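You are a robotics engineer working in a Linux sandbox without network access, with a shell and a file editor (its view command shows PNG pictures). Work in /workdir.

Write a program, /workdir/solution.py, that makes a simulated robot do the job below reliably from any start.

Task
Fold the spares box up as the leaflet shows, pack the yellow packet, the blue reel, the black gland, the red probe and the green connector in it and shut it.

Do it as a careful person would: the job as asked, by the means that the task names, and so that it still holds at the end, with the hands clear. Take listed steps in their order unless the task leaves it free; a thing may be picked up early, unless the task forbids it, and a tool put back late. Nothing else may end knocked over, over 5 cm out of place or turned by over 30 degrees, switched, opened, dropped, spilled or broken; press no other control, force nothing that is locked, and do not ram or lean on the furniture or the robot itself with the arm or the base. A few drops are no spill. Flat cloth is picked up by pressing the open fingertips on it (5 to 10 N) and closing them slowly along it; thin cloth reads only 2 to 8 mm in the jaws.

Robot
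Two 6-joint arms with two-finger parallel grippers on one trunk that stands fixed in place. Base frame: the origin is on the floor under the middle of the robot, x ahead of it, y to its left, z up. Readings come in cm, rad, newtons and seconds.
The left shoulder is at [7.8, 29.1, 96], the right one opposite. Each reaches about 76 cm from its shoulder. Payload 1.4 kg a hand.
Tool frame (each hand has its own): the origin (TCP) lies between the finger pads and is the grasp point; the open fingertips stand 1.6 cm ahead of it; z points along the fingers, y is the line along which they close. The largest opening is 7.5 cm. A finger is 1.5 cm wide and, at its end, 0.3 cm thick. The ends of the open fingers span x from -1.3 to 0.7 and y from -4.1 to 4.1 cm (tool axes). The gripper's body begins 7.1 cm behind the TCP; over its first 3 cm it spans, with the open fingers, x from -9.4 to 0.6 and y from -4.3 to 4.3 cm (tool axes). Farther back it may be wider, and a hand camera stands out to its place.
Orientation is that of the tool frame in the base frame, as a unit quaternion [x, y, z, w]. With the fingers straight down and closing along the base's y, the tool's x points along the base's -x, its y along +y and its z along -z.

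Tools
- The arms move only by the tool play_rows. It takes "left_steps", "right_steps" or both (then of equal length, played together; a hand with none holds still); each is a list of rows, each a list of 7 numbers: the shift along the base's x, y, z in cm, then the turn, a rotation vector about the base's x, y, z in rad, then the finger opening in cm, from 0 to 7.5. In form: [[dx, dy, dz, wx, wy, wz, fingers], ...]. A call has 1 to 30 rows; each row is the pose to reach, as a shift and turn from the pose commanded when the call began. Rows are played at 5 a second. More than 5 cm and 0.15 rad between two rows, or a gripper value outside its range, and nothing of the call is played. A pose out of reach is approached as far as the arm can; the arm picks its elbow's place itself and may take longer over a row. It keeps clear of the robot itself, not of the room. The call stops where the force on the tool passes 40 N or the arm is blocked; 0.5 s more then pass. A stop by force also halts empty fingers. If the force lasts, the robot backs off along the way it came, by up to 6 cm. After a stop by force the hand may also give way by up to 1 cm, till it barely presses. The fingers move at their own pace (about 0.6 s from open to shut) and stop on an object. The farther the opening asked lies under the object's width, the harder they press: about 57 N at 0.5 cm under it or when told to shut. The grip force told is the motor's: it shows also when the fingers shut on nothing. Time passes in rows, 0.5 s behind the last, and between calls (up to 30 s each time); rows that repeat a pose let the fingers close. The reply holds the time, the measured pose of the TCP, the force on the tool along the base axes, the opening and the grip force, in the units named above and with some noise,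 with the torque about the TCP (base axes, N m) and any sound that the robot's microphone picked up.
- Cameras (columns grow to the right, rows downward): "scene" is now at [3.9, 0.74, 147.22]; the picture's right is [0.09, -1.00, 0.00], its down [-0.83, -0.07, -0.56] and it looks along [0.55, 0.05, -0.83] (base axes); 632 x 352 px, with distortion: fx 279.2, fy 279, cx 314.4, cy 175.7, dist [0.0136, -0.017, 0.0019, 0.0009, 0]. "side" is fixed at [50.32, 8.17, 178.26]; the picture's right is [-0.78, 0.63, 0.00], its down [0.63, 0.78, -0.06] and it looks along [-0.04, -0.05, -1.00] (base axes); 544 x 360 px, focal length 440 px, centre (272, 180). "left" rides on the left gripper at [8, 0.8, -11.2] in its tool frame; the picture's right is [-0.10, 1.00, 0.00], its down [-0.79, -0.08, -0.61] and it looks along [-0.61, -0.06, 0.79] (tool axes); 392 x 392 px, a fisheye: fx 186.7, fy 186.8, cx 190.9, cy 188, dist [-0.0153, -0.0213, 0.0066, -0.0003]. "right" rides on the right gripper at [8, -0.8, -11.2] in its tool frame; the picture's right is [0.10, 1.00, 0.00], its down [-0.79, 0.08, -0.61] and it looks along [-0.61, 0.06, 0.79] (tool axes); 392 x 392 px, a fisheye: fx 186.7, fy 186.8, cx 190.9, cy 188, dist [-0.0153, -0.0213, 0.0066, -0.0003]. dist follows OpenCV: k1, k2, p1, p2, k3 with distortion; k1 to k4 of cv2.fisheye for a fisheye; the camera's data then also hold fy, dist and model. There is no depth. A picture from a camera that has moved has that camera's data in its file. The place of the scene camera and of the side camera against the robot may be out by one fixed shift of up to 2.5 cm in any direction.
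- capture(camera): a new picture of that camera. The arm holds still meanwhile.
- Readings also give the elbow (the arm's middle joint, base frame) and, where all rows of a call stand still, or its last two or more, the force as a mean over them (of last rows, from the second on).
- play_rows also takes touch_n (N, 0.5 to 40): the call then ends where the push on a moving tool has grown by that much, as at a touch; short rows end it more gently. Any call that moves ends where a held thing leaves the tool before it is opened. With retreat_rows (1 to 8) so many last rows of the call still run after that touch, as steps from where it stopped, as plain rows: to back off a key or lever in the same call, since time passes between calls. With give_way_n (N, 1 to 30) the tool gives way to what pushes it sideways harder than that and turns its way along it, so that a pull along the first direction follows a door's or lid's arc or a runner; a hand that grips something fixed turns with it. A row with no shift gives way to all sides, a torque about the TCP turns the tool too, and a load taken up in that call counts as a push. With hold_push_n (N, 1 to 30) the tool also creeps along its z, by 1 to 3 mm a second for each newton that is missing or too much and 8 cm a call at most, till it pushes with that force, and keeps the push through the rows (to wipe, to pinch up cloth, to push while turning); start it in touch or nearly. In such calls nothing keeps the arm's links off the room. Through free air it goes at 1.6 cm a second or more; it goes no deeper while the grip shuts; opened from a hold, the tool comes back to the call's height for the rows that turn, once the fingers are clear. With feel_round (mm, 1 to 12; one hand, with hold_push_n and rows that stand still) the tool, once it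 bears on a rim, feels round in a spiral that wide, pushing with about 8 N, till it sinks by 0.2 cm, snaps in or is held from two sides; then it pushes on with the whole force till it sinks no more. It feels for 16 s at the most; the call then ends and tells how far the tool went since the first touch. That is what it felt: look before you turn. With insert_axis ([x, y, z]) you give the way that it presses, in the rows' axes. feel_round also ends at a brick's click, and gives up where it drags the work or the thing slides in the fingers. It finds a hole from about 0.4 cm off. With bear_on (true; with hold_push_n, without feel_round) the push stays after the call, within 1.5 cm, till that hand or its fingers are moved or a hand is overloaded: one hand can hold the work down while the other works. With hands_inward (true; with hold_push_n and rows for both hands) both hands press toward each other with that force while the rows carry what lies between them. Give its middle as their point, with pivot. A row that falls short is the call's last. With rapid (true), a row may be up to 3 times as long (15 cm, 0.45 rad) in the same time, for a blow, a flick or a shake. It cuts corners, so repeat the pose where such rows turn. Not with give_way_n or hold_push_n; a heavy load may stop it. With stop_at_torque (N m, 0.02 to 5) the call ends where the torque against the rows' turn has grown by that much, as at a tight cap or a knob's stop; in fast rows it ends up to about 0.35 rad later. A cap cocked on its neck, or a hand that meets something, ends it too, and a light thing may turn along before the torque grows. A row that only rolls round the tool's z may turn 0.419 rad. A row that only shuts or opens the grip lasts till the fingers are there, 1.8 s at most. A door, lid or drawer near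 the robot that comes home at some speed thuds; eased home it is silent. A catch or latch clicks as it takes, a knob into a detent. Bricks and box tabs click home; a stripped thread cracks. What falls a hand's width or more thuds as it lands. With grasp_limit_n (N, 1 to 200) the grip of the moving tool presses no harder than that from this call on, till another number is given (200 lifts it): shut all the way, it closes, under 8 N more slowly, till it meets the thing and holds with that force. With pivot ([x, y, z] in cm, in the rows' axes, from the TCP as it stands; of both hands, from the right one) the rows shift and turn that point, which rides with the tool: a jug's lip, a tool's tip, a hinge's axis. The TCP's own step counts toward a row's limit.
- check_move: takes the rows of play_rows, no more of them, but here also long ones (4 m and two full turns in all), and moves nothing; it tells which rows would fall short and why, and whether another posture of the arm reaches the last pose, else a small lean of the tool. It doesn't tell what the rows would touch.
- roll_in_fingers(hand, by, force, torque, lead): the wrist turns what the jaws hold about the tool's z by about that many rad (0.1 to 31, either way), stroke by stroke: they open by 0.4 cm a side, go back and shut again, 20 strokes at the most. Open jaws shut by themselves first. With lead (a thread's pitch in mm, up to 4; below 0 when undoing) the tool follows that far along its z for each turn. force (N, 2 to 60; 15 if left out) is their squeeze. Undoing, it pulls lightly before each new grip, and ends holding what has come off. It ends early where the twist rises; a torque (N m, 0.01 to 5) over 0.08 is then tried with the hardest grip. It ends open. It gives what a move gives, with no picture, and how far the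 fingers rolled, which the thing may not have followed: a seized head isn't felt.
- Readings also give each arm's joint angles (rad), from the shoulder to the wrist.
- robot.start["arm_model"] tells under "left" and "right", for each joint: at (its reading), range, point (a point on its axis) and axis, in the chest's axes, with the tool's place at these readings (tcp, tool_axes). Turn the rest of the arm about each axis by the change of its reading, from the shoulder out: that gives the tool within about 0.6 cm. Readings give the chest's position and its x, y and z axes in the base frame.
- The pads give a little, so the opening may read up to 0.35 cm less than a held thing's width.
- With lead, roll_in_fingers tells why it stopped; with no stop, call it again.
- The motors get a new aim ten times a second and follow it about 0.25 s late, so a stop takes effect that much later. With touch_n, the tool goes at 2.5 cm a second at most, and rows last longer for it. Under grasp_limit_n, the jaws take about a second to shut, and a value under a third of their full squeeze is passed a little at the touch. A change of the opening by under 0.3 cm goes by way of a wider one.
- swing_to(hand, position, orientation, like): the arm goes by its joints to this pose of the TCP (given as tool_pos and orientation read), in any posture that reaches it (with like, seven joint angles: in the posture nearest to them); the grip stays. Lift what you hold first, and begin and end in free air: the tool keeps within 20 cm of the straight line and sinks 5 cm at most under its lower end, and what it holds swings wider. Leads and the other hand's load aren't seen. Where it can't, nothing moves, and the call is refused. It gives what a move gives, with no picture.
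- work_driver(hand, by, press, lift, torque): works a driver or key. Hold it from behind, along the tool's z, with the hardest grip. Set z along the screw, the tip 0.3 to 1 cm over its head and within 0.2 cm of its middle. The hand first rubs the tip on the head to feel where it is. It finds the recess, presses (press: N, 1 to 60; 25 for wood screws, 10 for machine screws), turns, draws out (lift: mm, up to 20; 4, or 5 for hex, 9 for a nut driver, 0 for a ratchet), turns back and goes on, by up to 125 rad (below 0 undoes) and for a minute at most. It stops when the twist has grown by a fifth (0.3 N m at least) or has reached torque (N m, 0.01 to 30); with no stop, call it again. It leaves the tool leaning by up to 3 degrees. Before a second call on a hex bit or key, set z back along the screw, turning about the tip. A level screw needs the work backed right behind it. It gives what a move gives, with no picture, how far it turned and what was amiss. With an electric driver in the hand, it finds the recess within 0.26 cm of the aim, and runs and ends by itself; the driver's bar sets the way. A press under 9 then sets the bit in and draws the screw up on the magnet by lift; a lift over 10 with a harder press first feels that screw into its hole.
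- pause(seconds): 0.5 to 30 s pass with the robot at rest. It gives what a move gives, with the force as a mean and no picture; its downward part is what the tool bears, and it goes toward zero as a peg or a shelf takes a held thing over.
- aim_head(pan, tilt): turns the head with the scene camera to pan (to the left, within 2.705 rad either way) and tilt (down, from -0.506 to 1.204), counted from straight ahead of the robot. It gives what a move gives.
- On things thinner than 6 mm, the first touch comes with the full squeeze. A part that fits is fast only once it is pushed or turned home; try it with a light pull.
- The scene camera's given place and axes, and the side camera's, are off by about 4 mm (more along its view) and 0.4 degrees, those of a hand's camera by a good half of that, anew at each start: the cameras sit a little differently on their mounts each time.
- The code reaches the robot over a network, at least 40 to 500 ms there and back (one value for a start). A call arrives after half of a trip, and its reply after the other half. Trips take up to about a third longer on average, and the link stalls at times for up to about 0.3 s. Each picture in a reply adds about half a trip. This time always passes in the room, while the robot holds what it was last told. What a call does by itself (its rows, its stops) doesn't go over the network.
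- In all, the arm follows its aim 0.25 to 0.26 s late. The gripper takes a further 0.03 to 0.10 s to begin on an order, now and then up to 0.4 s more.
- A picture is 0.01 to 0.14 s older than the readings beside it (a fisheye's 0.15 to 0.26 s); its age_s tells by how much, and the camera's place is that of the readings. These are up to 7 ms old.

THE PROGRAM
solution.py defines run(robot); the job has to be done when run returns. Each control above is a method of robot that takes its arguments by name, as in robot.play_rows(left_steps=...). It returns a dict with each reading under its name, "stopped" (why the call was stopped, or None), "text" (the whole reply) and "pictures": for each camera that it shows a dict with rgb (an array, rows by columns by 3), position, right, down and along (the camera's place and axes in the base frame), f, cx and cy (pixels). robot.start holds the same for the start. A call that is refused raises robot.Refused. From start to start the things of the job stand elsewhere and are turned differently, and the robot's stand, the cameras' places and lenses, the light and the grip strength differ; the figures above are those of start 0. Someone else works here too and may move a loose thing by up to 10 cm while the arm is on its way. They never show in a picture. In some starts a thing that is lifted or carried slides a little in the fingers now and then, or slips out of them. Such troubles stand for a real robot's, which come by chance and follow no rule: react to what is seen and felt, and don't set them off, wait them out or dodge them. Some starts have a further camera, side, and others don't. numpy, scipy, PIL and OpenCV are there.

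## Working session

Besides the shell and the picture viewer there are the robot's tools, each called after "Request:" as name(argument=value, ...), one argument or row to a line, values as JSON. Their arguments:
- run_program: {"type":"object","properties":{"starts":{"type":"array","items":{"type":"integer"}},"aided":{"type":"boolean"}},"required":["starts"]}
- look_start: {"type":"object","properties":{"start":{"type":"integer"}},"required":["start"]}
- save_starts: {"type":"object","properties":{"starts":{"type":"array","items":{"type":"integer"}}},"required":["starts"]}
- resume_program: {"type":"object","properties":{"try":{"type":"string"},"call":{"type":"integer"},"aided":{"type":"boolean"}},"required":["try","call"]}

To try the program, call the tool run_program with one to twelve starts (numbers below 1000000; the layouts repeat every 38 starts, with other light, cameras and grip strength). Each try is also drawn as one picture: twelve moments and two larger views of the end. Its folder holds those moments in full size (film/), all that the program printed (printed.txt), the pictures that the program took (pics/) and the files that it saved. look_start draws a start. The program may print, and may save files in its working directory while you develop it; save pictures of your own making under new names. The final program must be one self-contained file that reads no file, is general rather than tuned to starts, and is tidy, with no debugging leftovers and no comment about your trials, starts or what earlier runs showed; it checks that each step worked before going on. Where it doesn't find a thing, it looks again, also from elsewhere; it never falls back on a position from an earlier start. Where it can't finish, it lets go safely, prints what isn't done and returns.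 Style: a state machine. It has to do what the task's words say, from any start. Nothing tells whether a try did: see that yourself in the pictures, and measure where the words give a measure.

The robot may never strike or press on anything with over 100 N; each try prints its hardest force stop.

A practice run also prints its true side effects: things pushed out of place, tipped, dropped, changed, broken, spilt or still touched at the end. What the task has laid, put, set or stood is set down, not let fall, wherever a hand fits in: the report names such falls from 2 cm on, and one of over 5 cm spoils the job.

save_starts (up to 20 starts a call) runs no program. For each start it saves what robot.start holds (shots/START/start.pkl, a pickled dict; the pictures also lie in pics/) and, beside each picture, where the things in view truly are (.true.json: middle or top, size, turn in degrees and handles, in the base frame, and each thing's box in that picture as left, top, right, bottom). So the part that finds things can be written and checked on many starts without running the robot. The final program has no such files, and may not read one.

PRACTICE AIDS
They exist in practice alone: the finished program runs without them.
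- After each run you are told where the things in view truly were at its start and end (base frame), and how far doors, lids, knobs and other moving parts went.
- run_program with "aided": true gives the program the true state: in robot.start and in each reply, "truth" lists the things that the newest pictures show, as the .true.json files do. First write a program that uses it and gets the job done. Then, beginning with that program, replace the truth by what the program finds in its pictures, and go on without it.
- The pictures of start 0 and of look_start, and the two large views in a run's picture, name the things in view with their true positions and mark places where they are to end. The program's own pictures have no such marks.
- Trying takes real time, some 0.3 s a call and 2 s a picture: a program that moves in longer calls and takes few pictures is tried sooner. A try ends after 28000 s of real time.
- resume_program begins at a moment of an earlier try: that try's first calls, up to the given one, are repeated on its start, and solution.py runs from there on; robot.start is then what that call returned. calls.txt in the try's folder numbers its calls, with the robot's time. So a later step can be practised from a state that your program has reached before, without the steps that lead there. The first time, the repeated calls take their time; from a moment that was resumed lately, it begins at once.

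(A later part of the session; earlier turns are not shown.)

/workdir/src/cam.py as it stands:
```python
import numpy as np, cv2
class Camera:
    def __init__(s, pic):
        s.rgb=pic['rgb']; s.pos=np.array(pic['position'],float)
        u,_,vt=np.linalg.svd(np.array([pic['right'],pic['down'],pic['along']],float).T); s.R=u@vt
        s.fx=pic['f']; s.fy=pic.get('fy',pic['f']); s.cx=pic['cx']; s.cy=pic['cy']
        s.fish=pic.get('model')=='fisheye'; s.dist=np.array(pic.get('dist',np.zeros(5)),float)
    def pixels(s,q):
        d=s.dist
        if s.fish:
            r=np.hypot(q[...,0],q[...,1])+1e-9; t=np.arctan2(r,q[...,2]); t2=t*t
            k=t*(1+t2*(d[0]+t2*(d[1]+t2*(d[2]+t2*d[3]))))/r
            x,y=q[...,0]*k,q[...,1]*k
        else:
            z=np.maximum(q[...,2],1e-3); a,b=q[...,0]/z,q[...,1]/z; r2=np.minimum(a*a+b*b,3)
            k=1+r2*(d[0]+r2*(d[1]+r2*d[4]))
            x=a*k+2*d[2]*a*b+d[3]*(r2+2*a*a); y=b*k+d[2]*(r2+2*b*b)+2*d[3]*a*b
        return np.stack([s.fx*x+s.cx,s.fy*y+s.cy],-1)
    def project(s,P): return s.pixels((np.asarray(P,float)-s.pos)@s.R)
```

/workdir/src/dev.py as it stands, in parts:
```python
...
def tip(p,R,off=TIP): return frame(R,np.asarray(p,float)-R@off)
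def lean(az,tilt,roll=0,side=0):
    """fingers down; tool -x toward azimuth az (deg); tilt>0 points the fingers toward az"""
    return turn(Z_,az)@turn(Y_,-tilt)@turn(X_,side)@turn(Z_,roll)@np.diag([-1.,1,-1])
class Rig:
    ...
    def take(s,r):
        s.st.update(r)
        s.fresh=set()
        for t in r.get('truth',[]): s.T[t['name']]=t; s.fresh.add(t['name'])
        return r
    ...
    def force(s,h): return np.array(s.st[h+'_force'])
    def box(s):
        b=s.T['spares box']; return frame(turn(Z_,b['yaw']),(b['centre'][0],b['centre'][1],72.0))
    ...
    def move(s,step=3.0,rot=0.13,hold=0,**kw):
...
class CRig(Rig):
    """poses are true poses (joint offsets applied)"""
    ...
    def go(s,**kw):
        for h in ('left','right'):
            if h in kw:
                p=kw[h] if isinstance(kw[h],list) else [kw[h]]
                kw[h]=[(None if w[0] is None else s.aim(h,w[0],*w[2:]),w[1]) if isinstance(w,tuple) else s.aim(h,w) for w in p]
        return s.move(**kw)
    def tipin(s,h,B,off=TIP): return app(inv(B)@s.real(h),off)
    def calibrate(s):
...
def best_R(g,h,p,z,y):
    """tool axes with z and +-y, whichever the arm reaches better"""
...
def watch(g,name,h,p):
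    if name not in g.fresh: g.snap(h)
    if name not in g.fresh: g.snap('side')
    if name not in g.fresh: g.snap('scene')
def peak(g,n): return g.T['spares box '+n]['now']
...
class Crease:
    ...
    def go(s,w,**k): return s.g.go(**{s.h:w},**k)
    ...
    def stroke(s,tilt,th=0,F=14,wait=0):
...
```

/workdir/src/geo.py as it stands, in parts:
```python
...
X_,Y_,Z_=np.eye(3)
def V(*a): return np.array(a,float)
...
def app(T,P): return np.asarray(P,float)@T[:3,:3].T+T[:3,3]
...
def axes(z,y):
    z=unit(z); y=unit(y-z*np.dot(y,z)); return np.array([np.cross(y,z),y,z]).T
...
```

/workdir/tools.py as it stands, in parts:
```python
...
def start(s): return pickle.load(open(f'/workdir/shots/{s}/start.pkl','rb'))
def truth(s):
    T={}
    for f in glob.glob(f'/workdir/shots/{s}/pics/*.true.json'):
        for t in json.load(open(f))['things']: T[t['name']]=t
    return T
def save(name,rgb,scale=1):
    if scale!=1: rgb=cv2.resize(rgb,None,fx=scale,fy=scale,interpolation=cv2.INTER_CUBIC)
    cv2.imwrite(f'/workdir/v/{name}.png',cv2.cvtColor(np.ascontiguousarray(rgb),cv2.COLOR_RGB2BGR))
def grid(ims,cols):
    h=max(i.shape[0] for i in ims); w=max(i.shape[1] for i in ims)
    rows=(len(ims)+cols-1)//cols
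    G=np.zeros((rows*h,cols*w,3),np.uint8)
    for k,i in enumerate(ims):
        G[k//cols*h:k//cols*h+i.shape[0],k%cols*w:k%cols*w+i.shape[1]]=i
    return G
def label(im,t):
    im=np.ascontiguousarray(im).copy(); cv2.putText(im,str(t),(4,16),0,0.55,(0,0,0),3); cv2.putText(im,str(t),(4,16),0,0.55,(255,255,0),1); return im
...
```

View /workdir/v/s0leaf.png

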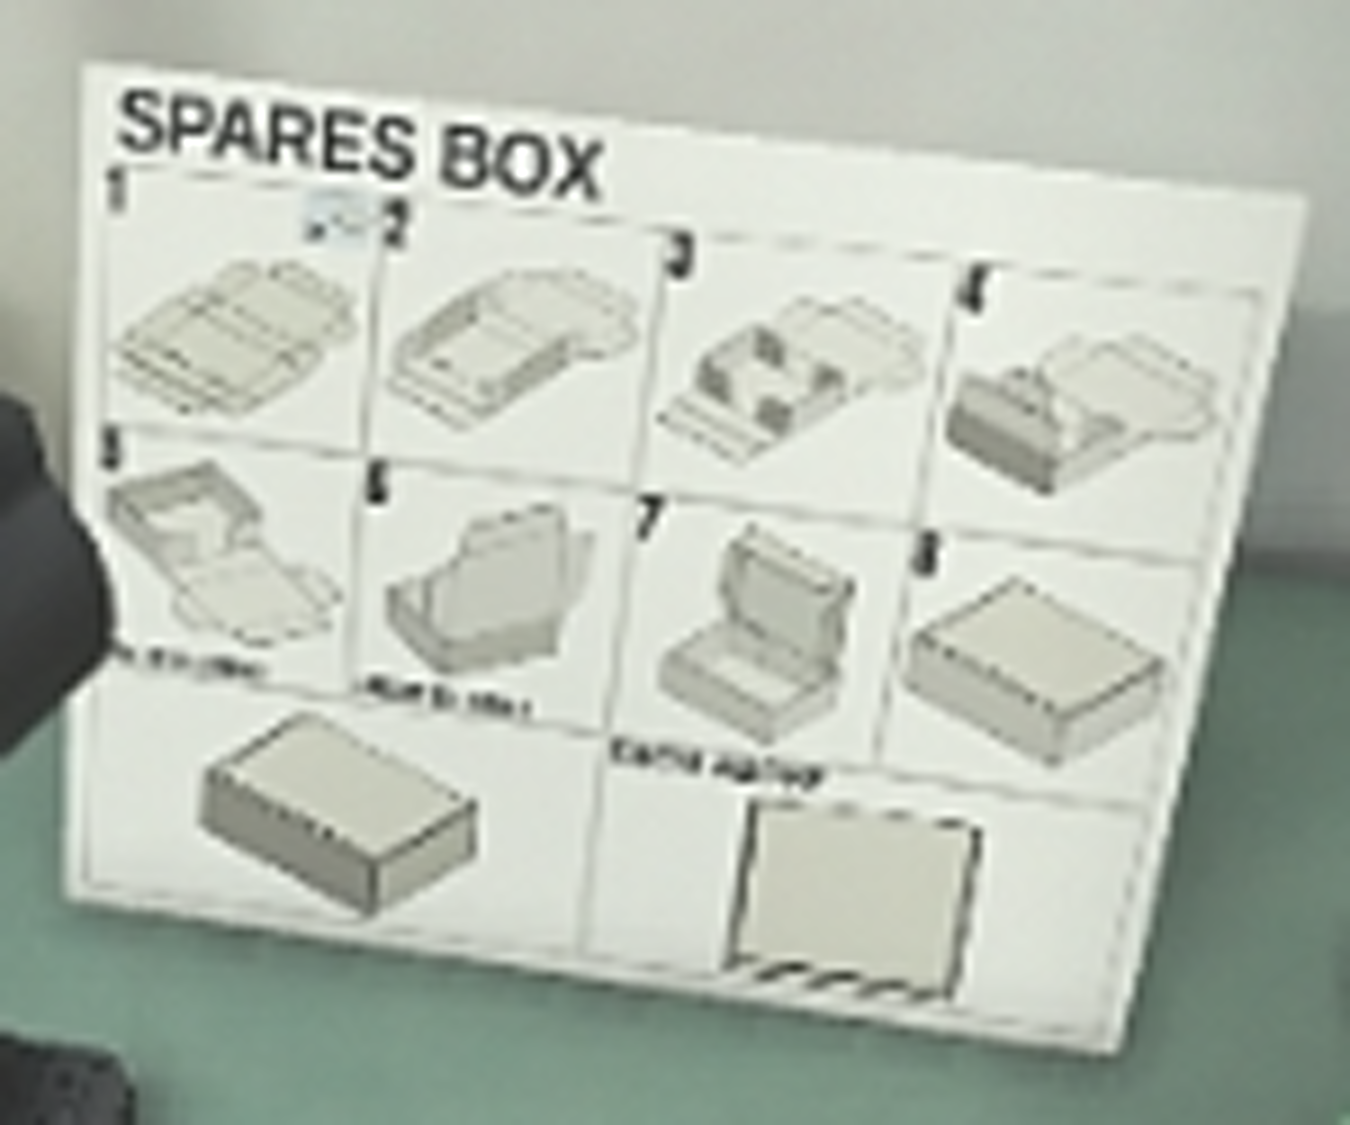

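View /workdir/v/a.png

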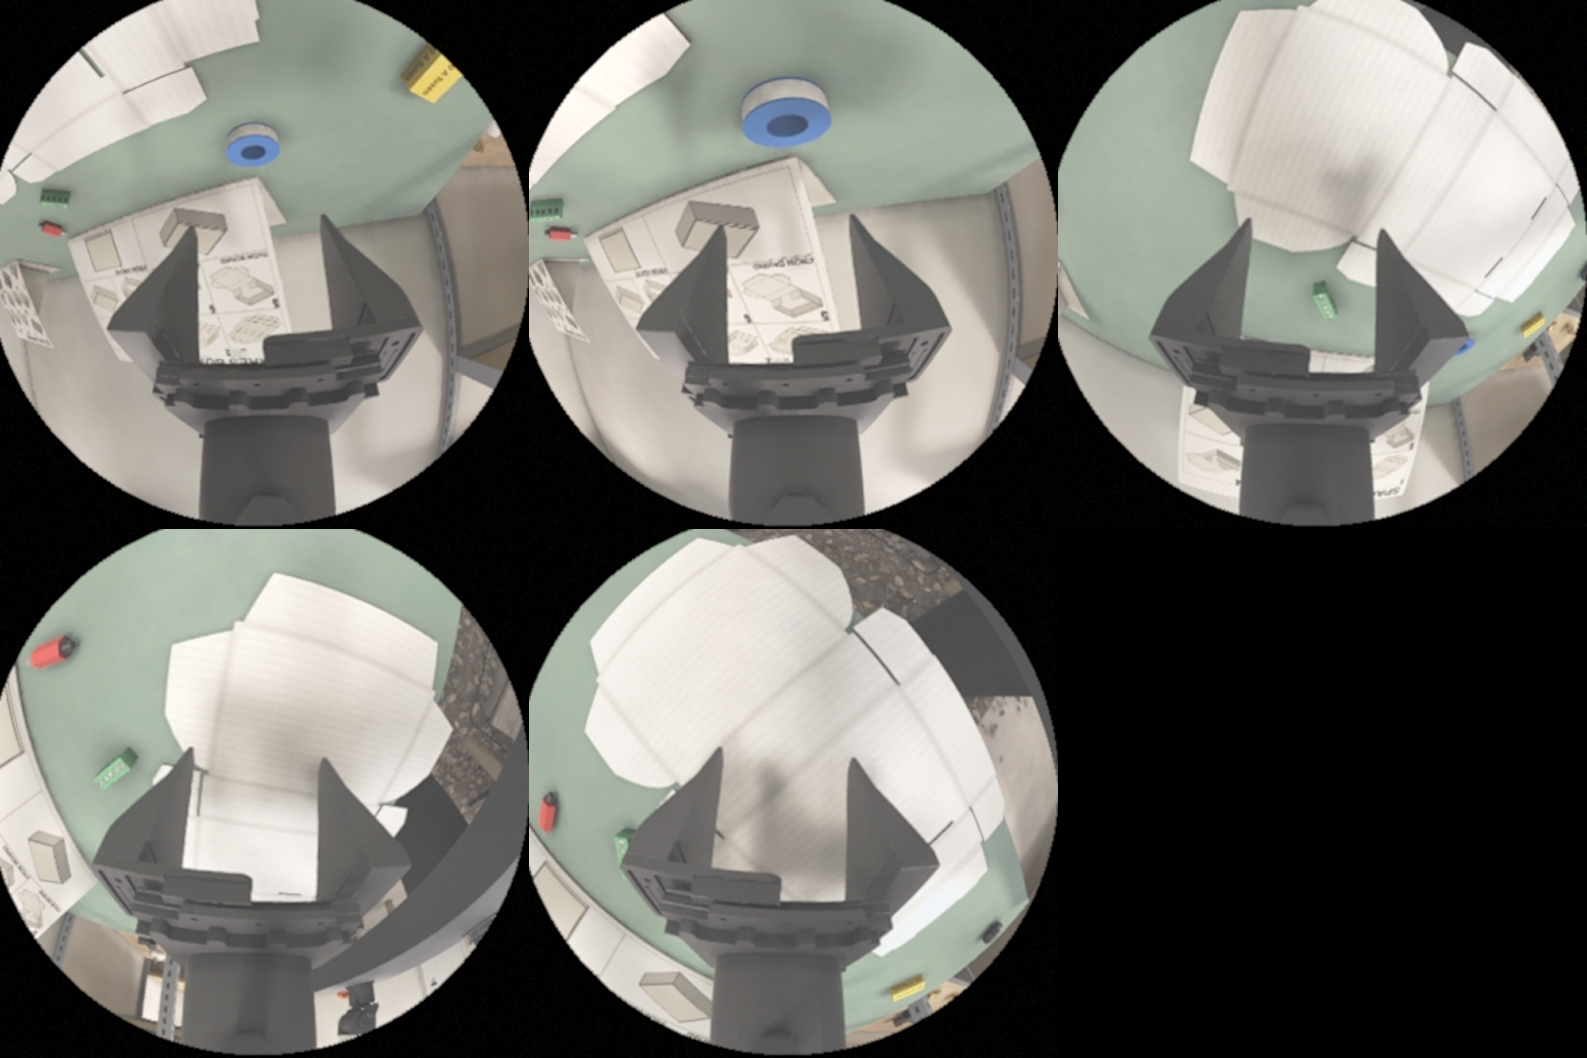

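```bash
cd /workdir && cat > solution.py <<'E'
import sys; sys.path.insert(0,'/workdir/src')
from dev import *
def run(robot):
    g=CRig(robot,33); g.calibrate()
    g.move(left=tip((32,25,92),lean(0,0)),right=tip((30,-32,95),lean(0,0)))
    c=Crease(g,'left','left side',(-9.15,-2),(-1,0),5.1)
    c.stroke(50); c.stroke(50,22); c.stroke(50,35)
    B=g.box(); P=lambda *a:app(B,V(*a))
    # holder
    R=lean(-30,0,0,0); R=lean(0,15,0,0)
    off=V(-.2,0,1.38)
    R=axes(-Z_*np.cos(.3)-B[:3,1]*np.sin(.3),B[:3,0]*best_R(g,'right',P(0,12,0),-Z_,B[:3,0]))
    g.go(right=[(tip(P(-2,14,8),R,off),7.5),(tip(P(-2,14,1),R,off),7.5)],hold=1)
    g.go(right=[(tip(P(-2,14,.28),R,off),7.5,-Z_*25,off)],hold=1,step=.4)
    print('hold',g.force('right'),g.tipin('right',B,off))
    R=lean(-10,10)
    def W(th,r,F=0):
        t=np.radians(th); n=V(-np.sin(t),0,-np.cos(t))
        return (tip(P(-9.15-r*np.cos(t),-3,.14+r*np.sin(t))+B[:3,:3]@n*.5,R,off),0,-(B[:3,:3]@n)*F,off)
    g.go(left=[(tip(P(-14,-3,10),R,off),0),(tip(P(-14,-3,3),R,off),0),W(60,4)],hold=1)
    for th in (80,100,110,120,130,140,150,160,170):
        g.go(left=W(th,4.2,5),hold=2,step=.5); watch(g,'spares box left side','left',0)
        print(th,peak(g,'left side'),g.force('left'),g.tipin('left',g.box(),off),g.box()[:3,3])
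    for F in (15,25):
        g.go(left=W(170,4.2,F),hold=2,step=.5)
        print(F,peak(g,'left side'),g.force('left'),g.tipin('left',g.box(),off),g.box()[:3,3])
    g.go(left=[W(a,4.5) for a in (150,130,110,90,70,50)],hold=2); print('rest',peak(g,'left side'))
    g.take(robot.pause(seconds=20)); print('rest',peak(g,'left side'))
E
```

```text
(no output)
```

Request:
run_program(
  starts=[33],
  aided=true,
)

```text
start 33: the program ran to its end; ended at 156 s after 69 calls; force stops 0; side effects: spares box lid is still touched; picture: runs/025_start33/film.png
truly, at the start (base frame, cm): spares box middle [39.9, 2.1, 72.1], turned -176.0 degrees; yellow packet middle [37.2, 27.1, 73.0], turned 24.0 degrees; spares box inside top [39.9, 1.9, 72.3], turned -176.0 degrees; blue reel middle [60.2, 26.9, 72.9], turned -42.0 degrees; black gland middle [33.8, 36.4, 73.1], turned 178.0 degrees; red probe middle [52.7, -43.5, 73.0], turned 3.0 degrees; green connector middle [60.2, -18.3, 73.0], turned -63.0 degrees; surge arrester socket middle [37.0, -58.5, 74.3], turned -83.0 degrees; black plug-in fuse middle [35.0, -66.0, 73.1], turned -86.0 degrees; black fuse holder middle [50.0, -60.5, 75.1], turned -94.0 degrees; red fuse holder middle [50.0, -66.5, 75.1], turned -85.0 degrees; red plug-in fuse middle [35.0, -72.0, 73.1], turned -98.0 degrees; spares box right front ear middle [27.5, 11.0, 72.1], turned to -0.0 degrees (shut 90.0, open 0.0); spares box inner wall middle [38.8, 17.5, 72.1], turned to -0.0 degrees (shut 90.0, open 0.0); spares box wall top middle [39.0, 14.7, 72.1], turned to -0.0 degrees (shut 90.0, open 0.0); spares box front wall middle [39.2, 11.8, 72.1], turned to -0.0 degrees (shut 90.0, open 0.0)
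truly, at the end (base frame, cm): spares box middle [39.2, 2.0, 72.2], turned -175.0 degrees; yellow packet middle [37.2, 27.1, 73.0], turned 24.0 degrees; spares box inside top [39.2, 1.9, 72.3], turned -175.0 degrees; blue reel middle [60.2, 26.9, 72.9], turned -42.0 degrees; black gland middle [33.8, 36.4, 73.1], turned 178.0 degrees; red probe middle [52.7, -43.5, 73.0], turned 3.0 degrees; green connector middle [60.2, -18.3, 73.0], turned -63.0 degrees; spares box left side middle [50.9, 3.0, 72.2], turned to 0.0 degrees (shut 90.0, open 0.0); spares box lid middle [40.8, -16.8, 72.1], turned to 0.1 degrees (shut 90.0, open 0.0); spares box back wall middle [40.0, -7.6, 72.1], turned to -0.1 degrees (shut 90.0, open 0.0); spares box left front ear middle [50.1, 12.7, 72.2], turned to 1.2 degrees (shut 90.0, open 0.0); spares box left lid wing middle [51.4, -16.2, 72.2], turned to 0.3 degrees (shut 90.0, open 0.0); spares box left back ear middle [51.7, -6.6, 72.2], turned to 0.8 degrees (shut 90.0, open 0.0); spares box lid flap middle [41.5, -25.5, 72.1], turned to 0.0 degrees (shut 90.0, open 0.0); spares box right lid wing middle [30.2, -18.0, 72.2], turned to 0.2 degrees (shut 90.0, open 0.0); spares box front wall middle [38.4, 11.7, 72.2], turned to 0.1 degrees (shut 90.0, open 0.0)
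truly, parts that move: spares box right front ear turns from 90 (shut) to 0 (open) degrees: -0 at the start, -0 to -0 on the way, 0 at the end; spares box inner wall turns from 90 (shut) to 0 (open) degrees: -0 at the start, -0 to -0 on the way, -0 at the end; spares box wall top turns from 90 (shut) to 0 (open) degrees: -0 at the start, -0 to -0 on the way, -0 at the end; spares box front wall turns from 90 (shut) to 0 (open) degrees: -0 at the start, -0 to 0.2 on the way, 0.1 at the end; spares box right lid wing turns from 90 (shut) to 0 (open) degrees: 0 at the start, 0 to 0.2 on the way, 0.2 at the end; spares box lid flap turns from 90 (shut) to 0 (open) degrees: 0 at the start, 0 to 0 on the way, 0 at the end; spares box lid turns from 90 (shut) to 0 (open) degrees: 0 at the start, 0 to 0.1 on the way, 0.1 at the end; spares box right side turns from 90 (shut) to 0 (open) degrees: 0 at the start, 0 to 0 on the way, -0 at the end
.36 0.43] a12 0.01 38.7 -> 0.0
left side free [-2.06  7.15] a24 2.02 0.1 -> 0.0
  ik err left 1.1 [ 0.57  1.51  0.03  1.54  1.57 -0.93]
  ik err left 0.7 [ 0.57  1.61  0.03  1.53  1.57 -0.93]
  ik err left 0.7 [ 0.57  1.65  0.03  1.49  1.57 -0.93]
  ! ["left hand out of reach, approached as far as the arm can: row 4 (row 4: the arm can't take that pose from this posture; short by 0.5 cm and 0.052 rad)"]
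  ik err left 2.0 [ 0.57  1.48  0.35  1.3   1.57 -0.93]
  ik err left 2.0 [ 0.57  1.48  0.35  1.3   1.57 -0.93]
  ! ["left hand out of reach, approached as far as the arm can: row 10 (row 10: the arm can't take that pose from this posture; short by 0.4 cm and 0.0 rad)"]
  ik err left 0.3 [ 0.57  1.49  0.34  1.31  1.57 -0.93]
left side grip [ 0.16 -0.92] a-1 2.54 2.9 -> 0.0
left side more [ 0.56 -0.58] a0 1.14 7.4 -> 0.0
  stopped: stopped in row 7 (left hand): the arm was blocked; the commanded pose is now the measured one
left side up [1.06 0.77] a51 0.0 40.6 -> 0.0
left side free [-3.05  7.03] a22 3.18 0.1 -> 0.1
  ik err left 0.7 [ 0.58  1.53  0.03  1.54  1.57 -0.92]
  ik err left 0.2 [ 0.58  1.46  0.29  1.38  1.57 -0.92]
  ik err left 0.2 [ 0.58  1.49  0.3   1.34  1.57 -0.93]
  ! ["left hand out of reach, approached as far as the arm can: row 4 (row 4: the arm can't take that pose from this posture; short by 0.3 cm and 0.035 rad)"]
  ik err left 0.2 [ 0.58  1.51  0.29  1.33  1.57 -0.93]
  ik err left 0.2 [ 0.58  1.51  0.29  1.33  1.57 -0.93]
left side grip [ 0.4  -0.33] a0 3.41 3.0 -> -0.0
left side more [ 0.85 -0.59] a0 1.66 10.2 -> -0.0
  stopped: stopped in row 8 (left hand): the arm was blocked; the commanded pose is now the measured one
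left side up [1.07 0.75] a50 0.0 31.9 -> 0.0
left side free [-2.87  7.19] a22 3.64 0.0 -> 0.0
hold [-1.7  0.  24.7] [-1.57 14.63  0.13]
80 0.0 [ 1.3 -0.1  0.1] [-5.6  -3.44  2.05] [39.2  2.1 72. ]
100 0.0 [ 0.6 -0.6 -0.7] [-3.7  -3.76  1.7 ] [39.2  2.1 72. ]
110 0.0 [ 2.1 -1.2 -0.6] [-3.02 -3.85  1.33] [39.2  2.1 72. ]
120 0.0 [ 0.2 -0.4 -0.1] [-2.44 -3.93  0.92] [39.2  2.1 72. ]
130 0.0 [ 1.1 -1.3  0. ] [-2.03 -4.03  0.52] [39.2  2.1 72. ]
140 0.0 [ 1.  -0.6 -1.4] [-1.87 -3.96  0.03] [39.2  2.1 72. ]
150 0.0 [0.7 0.  2.1] [-1.87 -3.95 -0.01] [39.2  2.1 72. ]
160 0.0 [0.  0.1 5.1] [-1.86 -3.98 -0.06] [39.2  2.1 72. ]
170 0.0 [-1.   0.5  9. ] [-1.89 -4.01 -0.11] [39.2  2.1 72. ]
15 0.0 [ 1.2  1.9 17.5] [-1.68 -4.04 -0.28] [39.2  2.  72. ]
25 0.0 [ 3.2  1.3 26.2] [-1.34 -4.15 -0.59] [39.2  2.  72. ]
rest 0.0
rest 0.0
```

```bash
cd /workdir && python -c "
from tools import *
for s in range(38):
    T=truth(s); b=T['spares box']; f=T.get('black plug-in fuse'); k=T.get('surge arrester socket')
    S=start(s)
    print(s,'edge',f and round(f['centre'][0]-9,1),k and k['centre'][:2],'box',b['centre'][:2],b['yaw'],' '.join('%s(%.0f,%.0f)'%(n[0:2],*T[n]['centre'][:2]) for n in ('yellow packet','blue reel','black gland','red probe','green connector') if n in T),'side' in S['pictures'], S['chest position'])
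"
```

```text
0 edge 31.0 [42.0, -58.5] box [45.8, 1.1] 172.0 ye(36,30) bl(48,30) bl(63,19) re(74,-30) gr(65,-28) True [-0.01, 0.01, 96.0]
1 edge None None box [50.7, 3.8] 169.0 ye(45,30) bl(33,27) bl(42,21) re(42,-36) gr(59,-34) True [0.01, 0.02, 96.0]
2 edge 21.0 [32.0, -58.5] box [32.4, -1.7] 174.0 ye(46,29) bl(54,12) bl(30,34) re(55,-27) gr(49,-15) True [-0.01, -0.01, 96.0]
3 edge 31.0 [42.0, -63.5] box [47.5, -8.0] 172.0 ye(48,22) bl(68,26) bl(39,31) re(49,-45) gr(64,-26) True [-0.01, 0.0, 95.99]
4 edge None None box [45.5, 9.5] 178.0 ye(31,34) bl(39,44) bl(28,24) re(30,-20) gr(55,-29) True [-0.0, 0.01, 96.0]
5 edge 31.0 [42.0, -48.5] box [50.6, 13.8] -163.0 ye(39,38) bl(63,36) bl(49,40) re(70,-17) gr(63,-26) True [-0.01, -0.01, 96.0]
6 edge None None box [48.1, -3.0] -169.0 ye(51,32) bl(41,26) bl(59,17) re(38,-41) gr(42,-34) True [-0.01, 0.01, 95.99]
7 edge None None box [38.3, -11.1] -170.0 ye(68,8) bl(55,15) bl(36,21) re(29,-44) gr(23,-25) True [0.01, -0.01, 96.0]
8 edge None None box [41.7, 4.4] -180.0 ye(47,37) bl(33,33) bl(50,28) re(30,-31) gr(41,-34) True [-0.0, 0.02, 96.0]
9 edge None None box [49.0, 10.4] -175.0 ye(58,35) bl(49,37) bl(39,34) re(31,2) gr(47,-26) True [0.0, 0.0, 96.0]
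10 edge None None box [49.7, 1.1] -155.0 ye(55,31) bl(62,21) bl(42,27) re(40,-31) gr(63,-38) True [0.0, 0.0, 96.01]
11 edge 31.0 [42.0, -48.5] box [47.8, 9.5] -145.0 ye(66,26) bl(56,36) bl(64,39) re(44,-29) gr(64,-28) True [0.01, 0.0, 96.01]
12 edge None None box [50.8, 4.6] 175.0 ye(41,28) bl(75,37) bl(51,30) re(41,-31) gr(70,-31) True [0.01, 0.02, 96.01]
13 edge None None box [41.4, 0.0] -167.0 ye(22,8) bl(43,26) bl(34,24) re(29,-33) gr(38,-34) True [-0.01, 0.01, 95.98]
14 edge 31.0 [42.0, -58.5] box [45.1, 1.4] 150.0 ye(38,35) bl(62,20) bl(54,32) re(51,-39) gr(65,-9) True [0.01, 0.0, 95.99]
15 edge None None box [46.5, -10.3] -29.0 ye(43,20) bl(35,21) bl(48,28) re(45,-52) gr(51,-34) True [0.0, 0.01, 95.99]
16 edge None None box [46.2, -10.8] 170.0 ye(36,22) bl(52,20) bl(59,22) re(56,-42) gr(42,-54) True [-0.0, -0.02, 96.0]
17 edge 26.0 [37.0, -63.5] box [43.7, -1.8] 158.0 ye(54,31) bl(57,18) bl(37,21) re(50,-35) gr(57,-33) True [-0.01, 0.02, 96.0]
18 edge 21.0 [32.0, -63.5] box [42.1, 3.6] 147.0 ye(22,14) bl(26,22) bl(53,28) re(30,-46) gr(62,-24) True [-0.0, 0.01, 96.01]
19 edge None None box [39.4, 7.4] 160.0 ye(59,41) bl(44,36) bl(24,26) re(30,-32) gr(40,-29) True [-0.0, -0.01, 96.01]
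20 edge None None box [45.8, -5.1] 177.0 ye(66,15) bl(39,20) bl(32,16) re(33,-39) gr(41,-43) True [0.0, -0.0, 95.99]
21 edge None None box [40.3, -6.9] -175.0 ye(37,17) bl(34,25) bl(29,16) re(66,-35) gr(28,-27) True [-0.01, -0.0, 96.0]
22 edge None None box [42.6, 1.8] 163.0 ye(58,25) bl(46,30) bl(26,32) re(27,-39) gr(51,-30) True [0.01, 0.0, 95.99]
23 edge None None box [44.6, 3.8] -150.0 ye(37,30) bl(60,34) bl(37,38) re(51,-29) gr(63,-35) True [0.0, -0.01, 96.01]
24 edge None None box [44.0, -2.8] 176.0 ye(46,21) bl(34,25) bl(33,16) re(26,-44) gr(50,-40) True [0.02, 0.02, 95.98]
25 edge None None box [38.1, 1.7] 155.0 ye(33,27) bl(50,31) bl(58,-6) re(51,-37) gr(39,-30) True [-0.0, 0.02, 96.0]
26 edge None None box [35.8, 6.0] 176.0 ye(42,29) bl(53,26) bl(36,41) re(50,-25) gr(37,-40) True [0.0, -0.0, 95.99]
27 edge None None box [47.9, 10.5] -170.0 ye(34,35) bl(65,38) bl(49,35) re(54,-30) gr(46,-38) True [0.01, 0.0, 96.0]
28 edge None None box [45.1, -7.0] 158.0 ye(47,17) bl(59,16) bl(64,6) re(26,-29) gr(58,-28) True [0.01, -0.01, 95.99]
29 edge None None box [45.7, -9.7] -173.0 ye(57,13) bl(61,21) bl(39,24) re(63,-42) gr(33,-25) True [0.01, 0.02, 95.99]
30 edge None None box [37.3, -3.8] 168.0 ye(36,25) bl(57,13) bl(54,25) re(35,-57) gr(29,-40) True [0.0, 0.01, 96.01]
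31 edge None None box [41.7, -1.0] 153.0 ye(41,25) bl(63,15) bl(52,21) re(52,-20) gr(57,-30) True [0.01, -0.02, 95.99]
32 edge None None box [44.3, 5.6] 174.0 ye(28,7) bl(57,26) bl(45,34) re(45,-39) gr(37,-30) True [0.02, 0.01, 96.0]
33 edge 26.0 [37.0, -58.5] box [39.9, 2.1] -176.0 ye(37,27) bl(60,27) bl(34,36) re(53,-44) gr(60,-18) True [-0.0, -0.02, 96.0]
34 edge 16.0 [27.0, -53.5] box [39.2, 4.3] 157.0 ye(28,38) bl(43,31) bl(21,26) re(55,-22) gr(41,-35) True [-0.01, 0.01, 95.99]
35 edge 31.0 [42.0, -53.5] box [47.0, 6.9] -158.0 ye(57,37) bl(66,37) bl(62,28) re(61,-35) gr(71,-25) True [0.0, -0.0, 96.0]
36 edge None None box [50.0, -20.2] -28.0 ye(64,20) bl(42,6) bl(41,20) re(43,-53) gr(33,-41) True [-0.01, -0.01, 96.0]
37 edge None None box [35.7, 1.3] 179.0 ye(53,17) bl(49,30) bl(29,26) re(48,-31) gr(55,-7) True [-0.0, 0.0, 96.01]
```

View /workdir/v/g0.png

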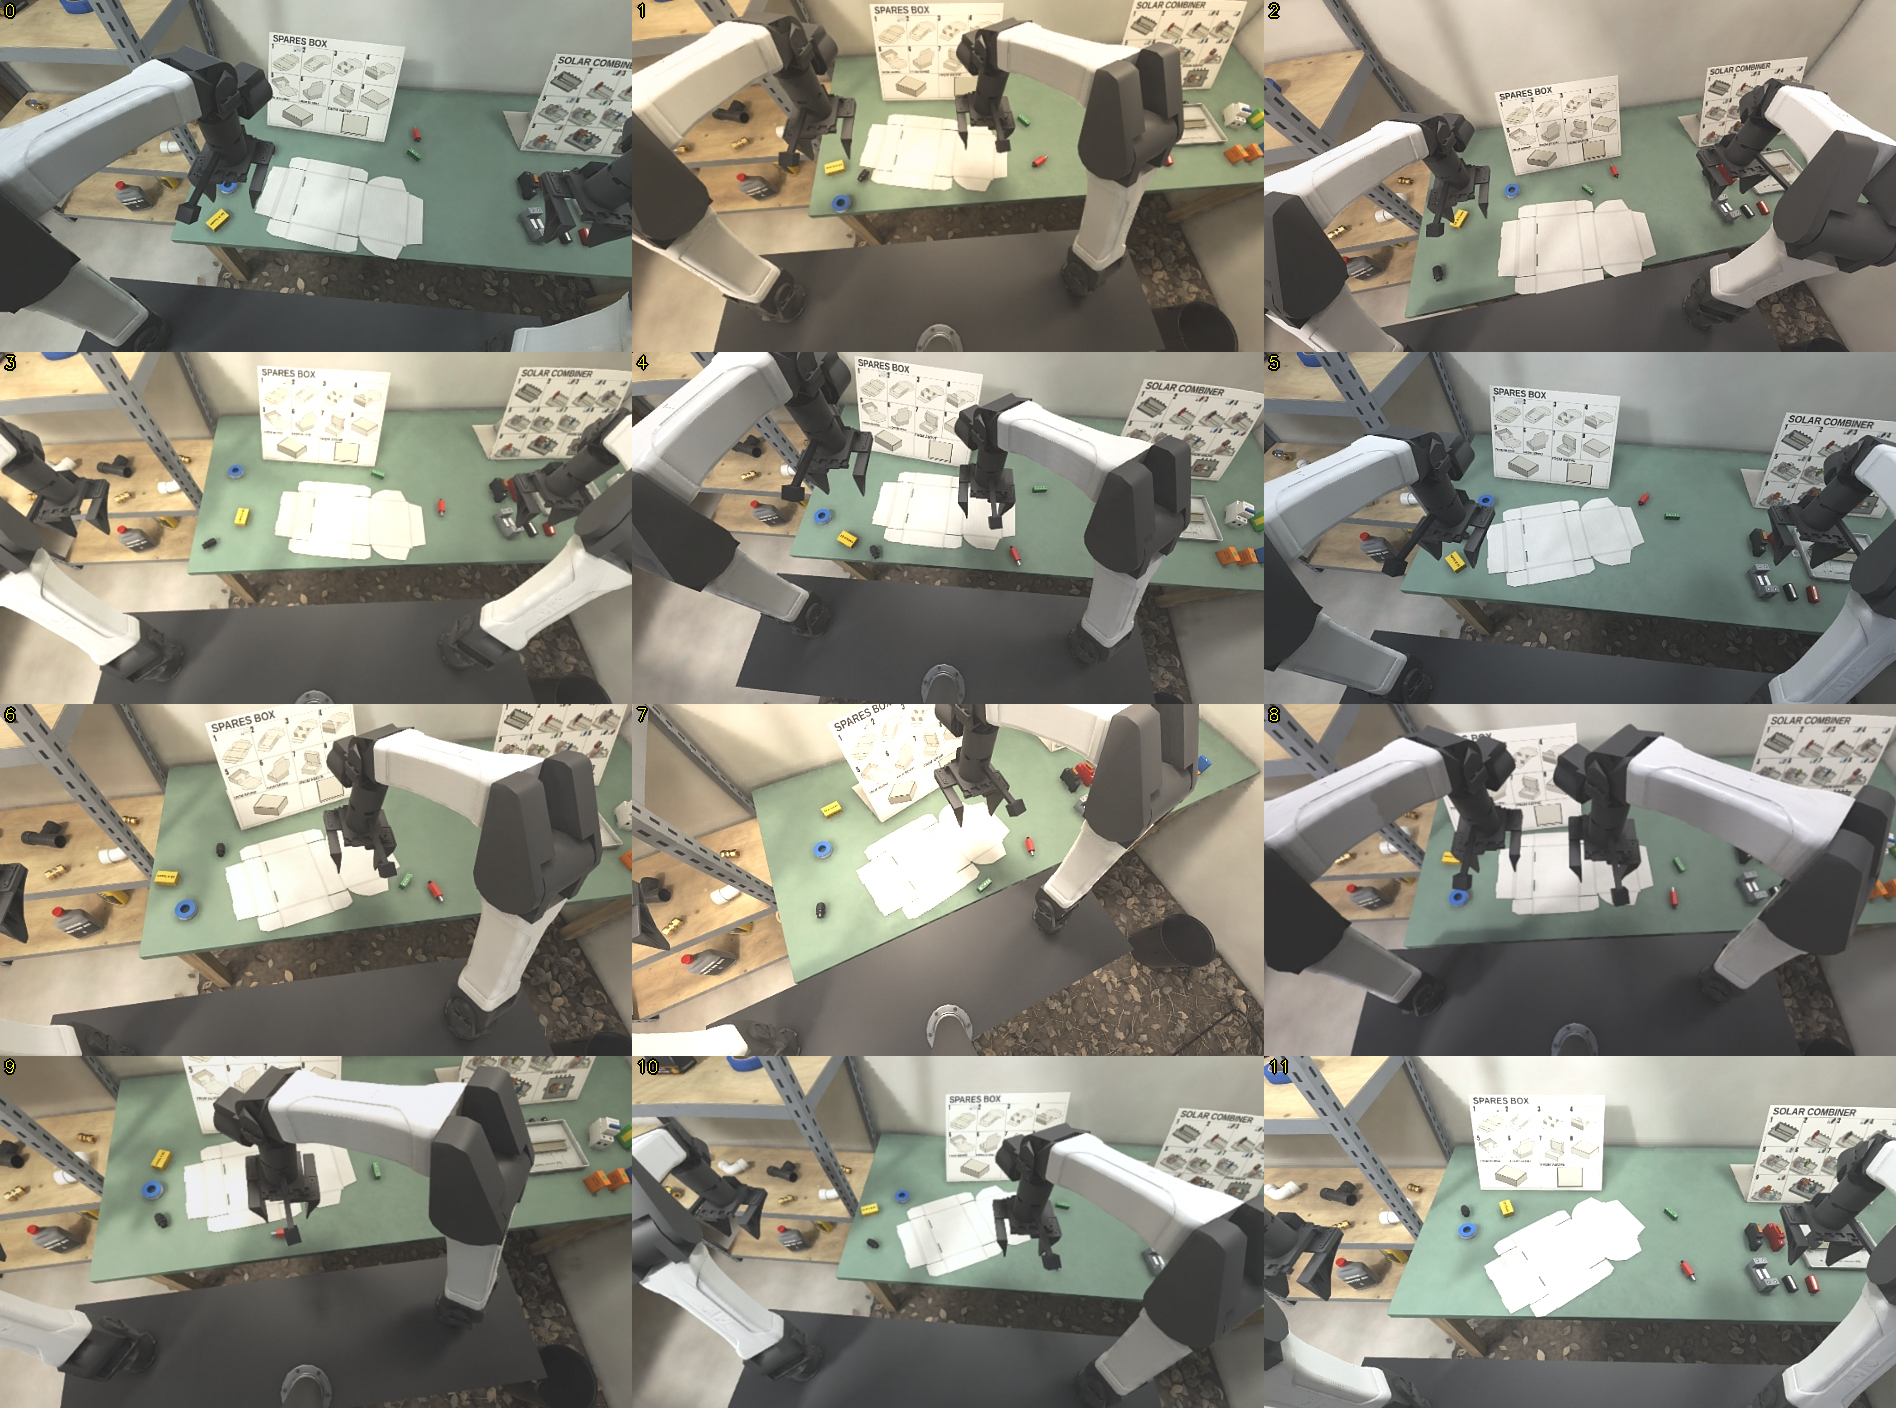

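```bash
cd /workdir && cat > an4.py <<'E'
import sys; sys.path.insert(0,'src')
from tools import *; from geo import *; from cam import *
ims=[]
xs=np.arange(95,5,-.25); ys=np.arange(65,-80,-.25)
G=np.stack(np.broadcast_arrays(xs[:,None],ys[None,:],72.),-1)
for s in range(38):
    S=start(s); c=Camera(S['pictures']['scene']); uv=c.project(G).astype(np.float32)
    im=cv2.remap(c.rgb,uv[...,0]-.5,uv[...,1]-.5,cv2.INTER_LINEAR); f=im.astype(float)
    g=(f[...,1]>1.07*f[...,0])&(f[...,1]>1.03*f[...,2])&(f[...,1]>60)
    rows=np.where(g.sum(1)>60)[0]; cols=np.where(g.sum(0)>40)[0]
    b=truth(s)['spares box']
    print(s,'edge %.1f back %.1f left %.1f'%(xs[rows[-1]],xs[rows[0]],ys[cols[0]]),b['centre'][:2],b['yaw'],end=' | ' if s%2==0 else '\n')
    ims.append(label(cv2.resize(im,None,fx=.55,fy=.55,interpolation=cv2.INTER_AREA),s))
save('a',grid(ims[:36],6))
E
python an4.py
```

```text
0 edge 28.2 back 95.0 left 43.2 [45.8, 1.1] 172.0 | Traceback (most recent call last):
  File "/workdir/an4.py", line 12, in <module>
    print(s,'edge %.1f back %.1f left %.1f'%(xs[rows[-1]],xs[rows[0]],ys[cols[0]]),b['centre'][:2],b['yaw'],end=' | ' if s%2==0 else '\n')
                                                ~~~~^^^^
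IndexError: index -1 is out of bounds for axis 0 with size 0
```

View /workdir/v/a.png

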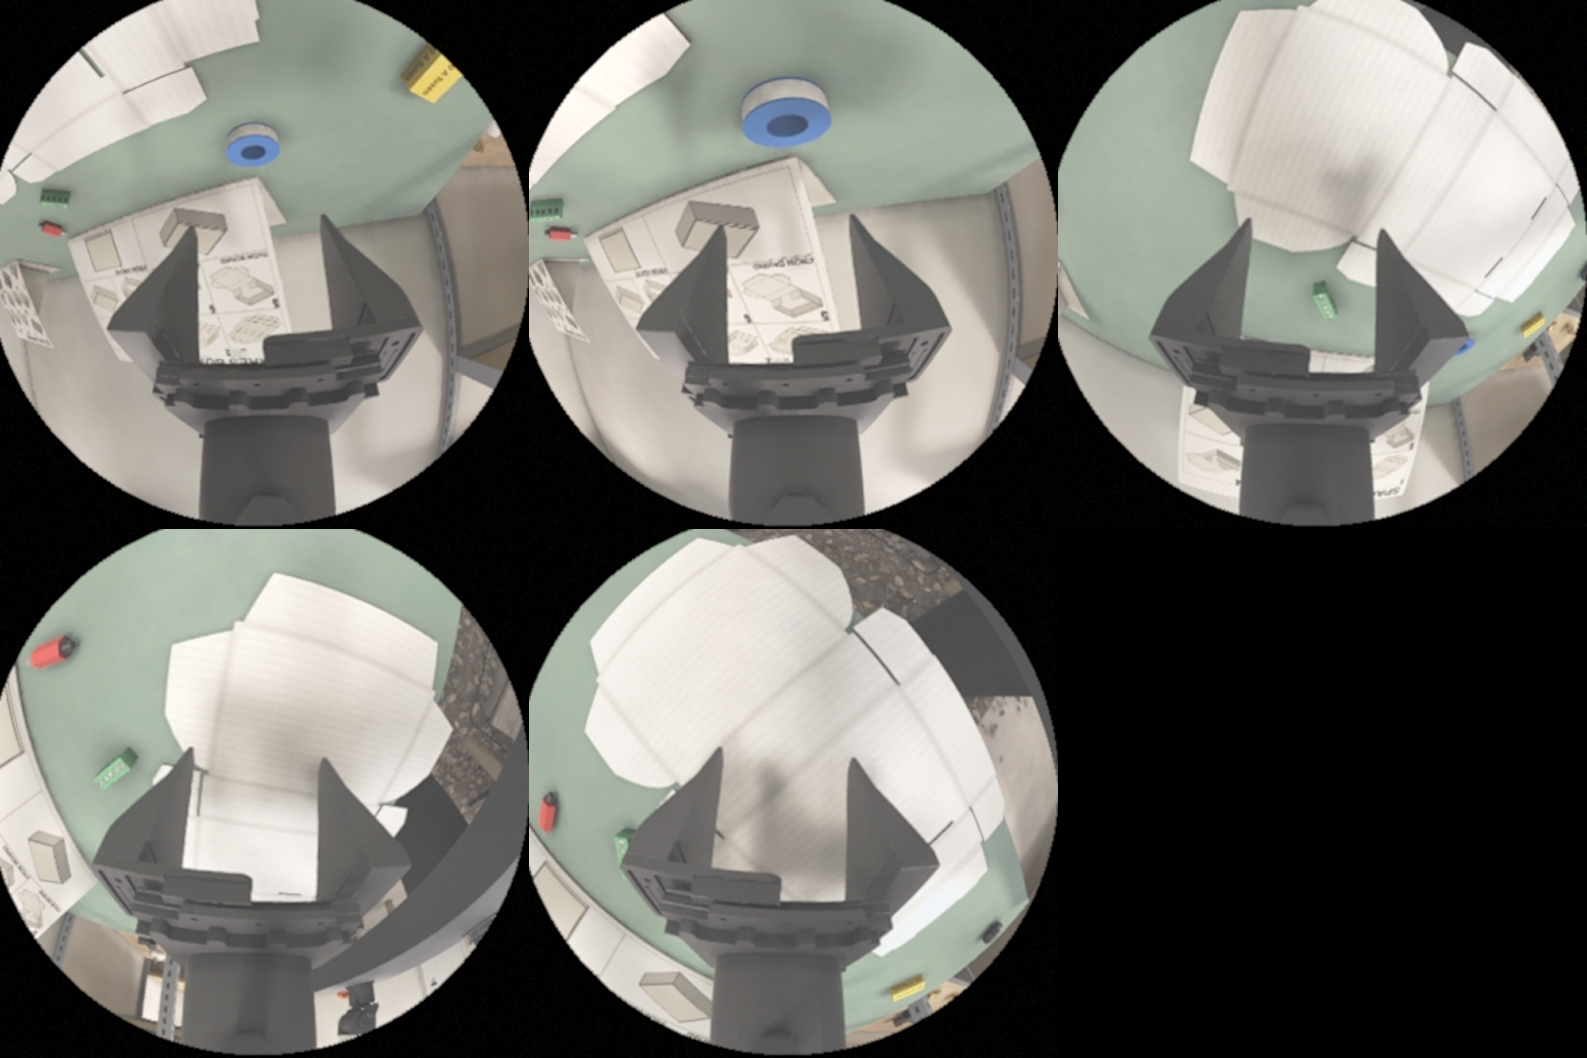

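```bash
cd /workdir && cat > an4.py <<'E'
import sys; sys.path.insert(0,'src')
from tools import *; from geo import *; from cam import *
ims=[]
xs=np.arange(95,5,-.25); ys=np.arange(65,-80,-.25)
G=np.stack(np.broadcast_arrays(xs[:,None],ys[None,:],72.),-1)
for s in range(38):
    S=start(s); c=Camera(S['pictures']['scene']); uv=c.project(G).astype(np.float32)
    im=cv2.remap(c.rgb,uv[...,0]-.5,uv[...,1]-.5,cv2.INTER_LINEAR); f=im.astype(float)+1
    g=(f[...,1]**2>1.2*f[...,0]*f[...,2])&(f[...,1]>70)
    rows=np.where(g.sum(1)>60)[0]; cols=np.where(g.sum(0)>40)[0]
    b=truth(s)['spares box']
    print(s,'edge %.1f back %.1f left %.1f'%(xs[rows[-1]],xs[rows[0]],ys[cols[0]]),b['centre'][:2],b['yaw'],end=' | ' if s%2==0 else '\n')
    ims.append(label(cv2.resize(im,None,fx=.5,fy=.5,interpolation=cv2.INTER_AREA),s))
save('a',grid(ims[2:],6))
E
python an4.py
```

```text
0 edge 28.5 back 95.0 left 43.5 [45.8, 1.1] 172.0 | 1 edge 30.8 back 95.0 left 40.0 [50.7, 3.8] 169.0
2 edge 19.8 back 90.2 left 43.5 [32.4, -1.7] 174.0 | 3 edge 29.0 back 95.0 left 45.8 [47.5, -8.0] 172.0
4 edge 22.2 back 91.5 left 52.5 [45.5, 9.5] 178.0 | 5 edge 28.8 back 95.0 left 54.0 [50.6, 13.8] -163.0
6 edge 29.2 back 95.0 left 39.8 [48.1, -3.0] -169.0 | 7 edge 20.0 back 91.0 left 41.8 [38.3, -11.1] -170.0
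8 edge 20.2 back 62.8 left 47.5 [41.7, 4.4] -180.0 | 9 edge 23.8 back 94.2 left 54.2 [49.0, 10.4] -175.0
10 edge 28.2 back 95.0 left 37.5 [49.7, 1.1] -155.0 | 11 edge 31.2 back 95.0 left 51.0 [47.8, 9.5] -145.0
12 edge 34.8 back 77.2 left 48.8 [50.8, 4.6] 175.0 | 13 edge 21.0 back 80.5 left 49.2 [41.4, 0.0] -167.0
14 edge 28.8 back 95.0 left 42.8 [45.1, 1.4] 150.0 | 15 edge 24.5 back 76.2 left 35.5 [46.5, -10.3] -29.0
16 edge 29.0 back 75.8 left 32.2 [46.2, -10.8] 170.0 | 17 edge 24.2 back 95.0 left 38.5 [43.7, -1.8] 158.0
18 edge 19.5 back 89.2 left 36.8 [42.1, 3.6] 147.0 | 19 edge 21.8 back 81.8 left 47.8 [39.4, 7.4] 160.0
20 edge 26.2 back 84.0 left 32.0 [45.8, -5.1] 177.0 | 21 edge 24.0 back 85.2 left 27.0 [40.3, -6.9] -175.0
22 edge 20.2 back 82.8 left 40.2 [42.6, 1.8] 163.0 | 23 edge 23.5 back 93.0 left 47.2 [44.6, 3.8] -150.0
24 edge 18.0 back 74.2 left 38.2 [44.0, -2.8] 176.0 | 25 edge 20.8 back 79.8 left 43.8 [38.1, 1.7] 155.0
26 edge 20.5 back 90.2 left 48.5 [35.8, 6.0] 176.0 | 27 edge 24.2 back 95.0 left 46.0 [47.9, 10.5] -170.0
28 edge 24.8 back 86.8 left 31.0 [45.1, -7.0] 158.0 | 29 edge 30.2 back 95.0 left 31.5 [45.7, -9.7] -173.0
30 edge 19.0 back 88.5 left 33.0 [37.3, -3.8] 168.0 | 31 edge 25.0 back 95.0 left 65.0 [41.7, -1.0] 153.0
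32 edge 24.0 back 80.2 left 48.2 [44.3, 5.6] 174.0 | 33 edge 23.8 back 94.5 left 43.2 [39.9, 2.1] -176.0
34 edge 17.5 back 82.8 left 48.0 [39.2, 4.3] 157.0 | 35 edge 30.5 back 95.0 left 51.0 [47.0, 6.9] -158.0
36 edge 30.5 back 95.0 left 31.8 [50.0, -20.2] -28.0 | 37 edge 16.2 back 70.8 left 36.0 [35.7, 1.3] 179.0
```

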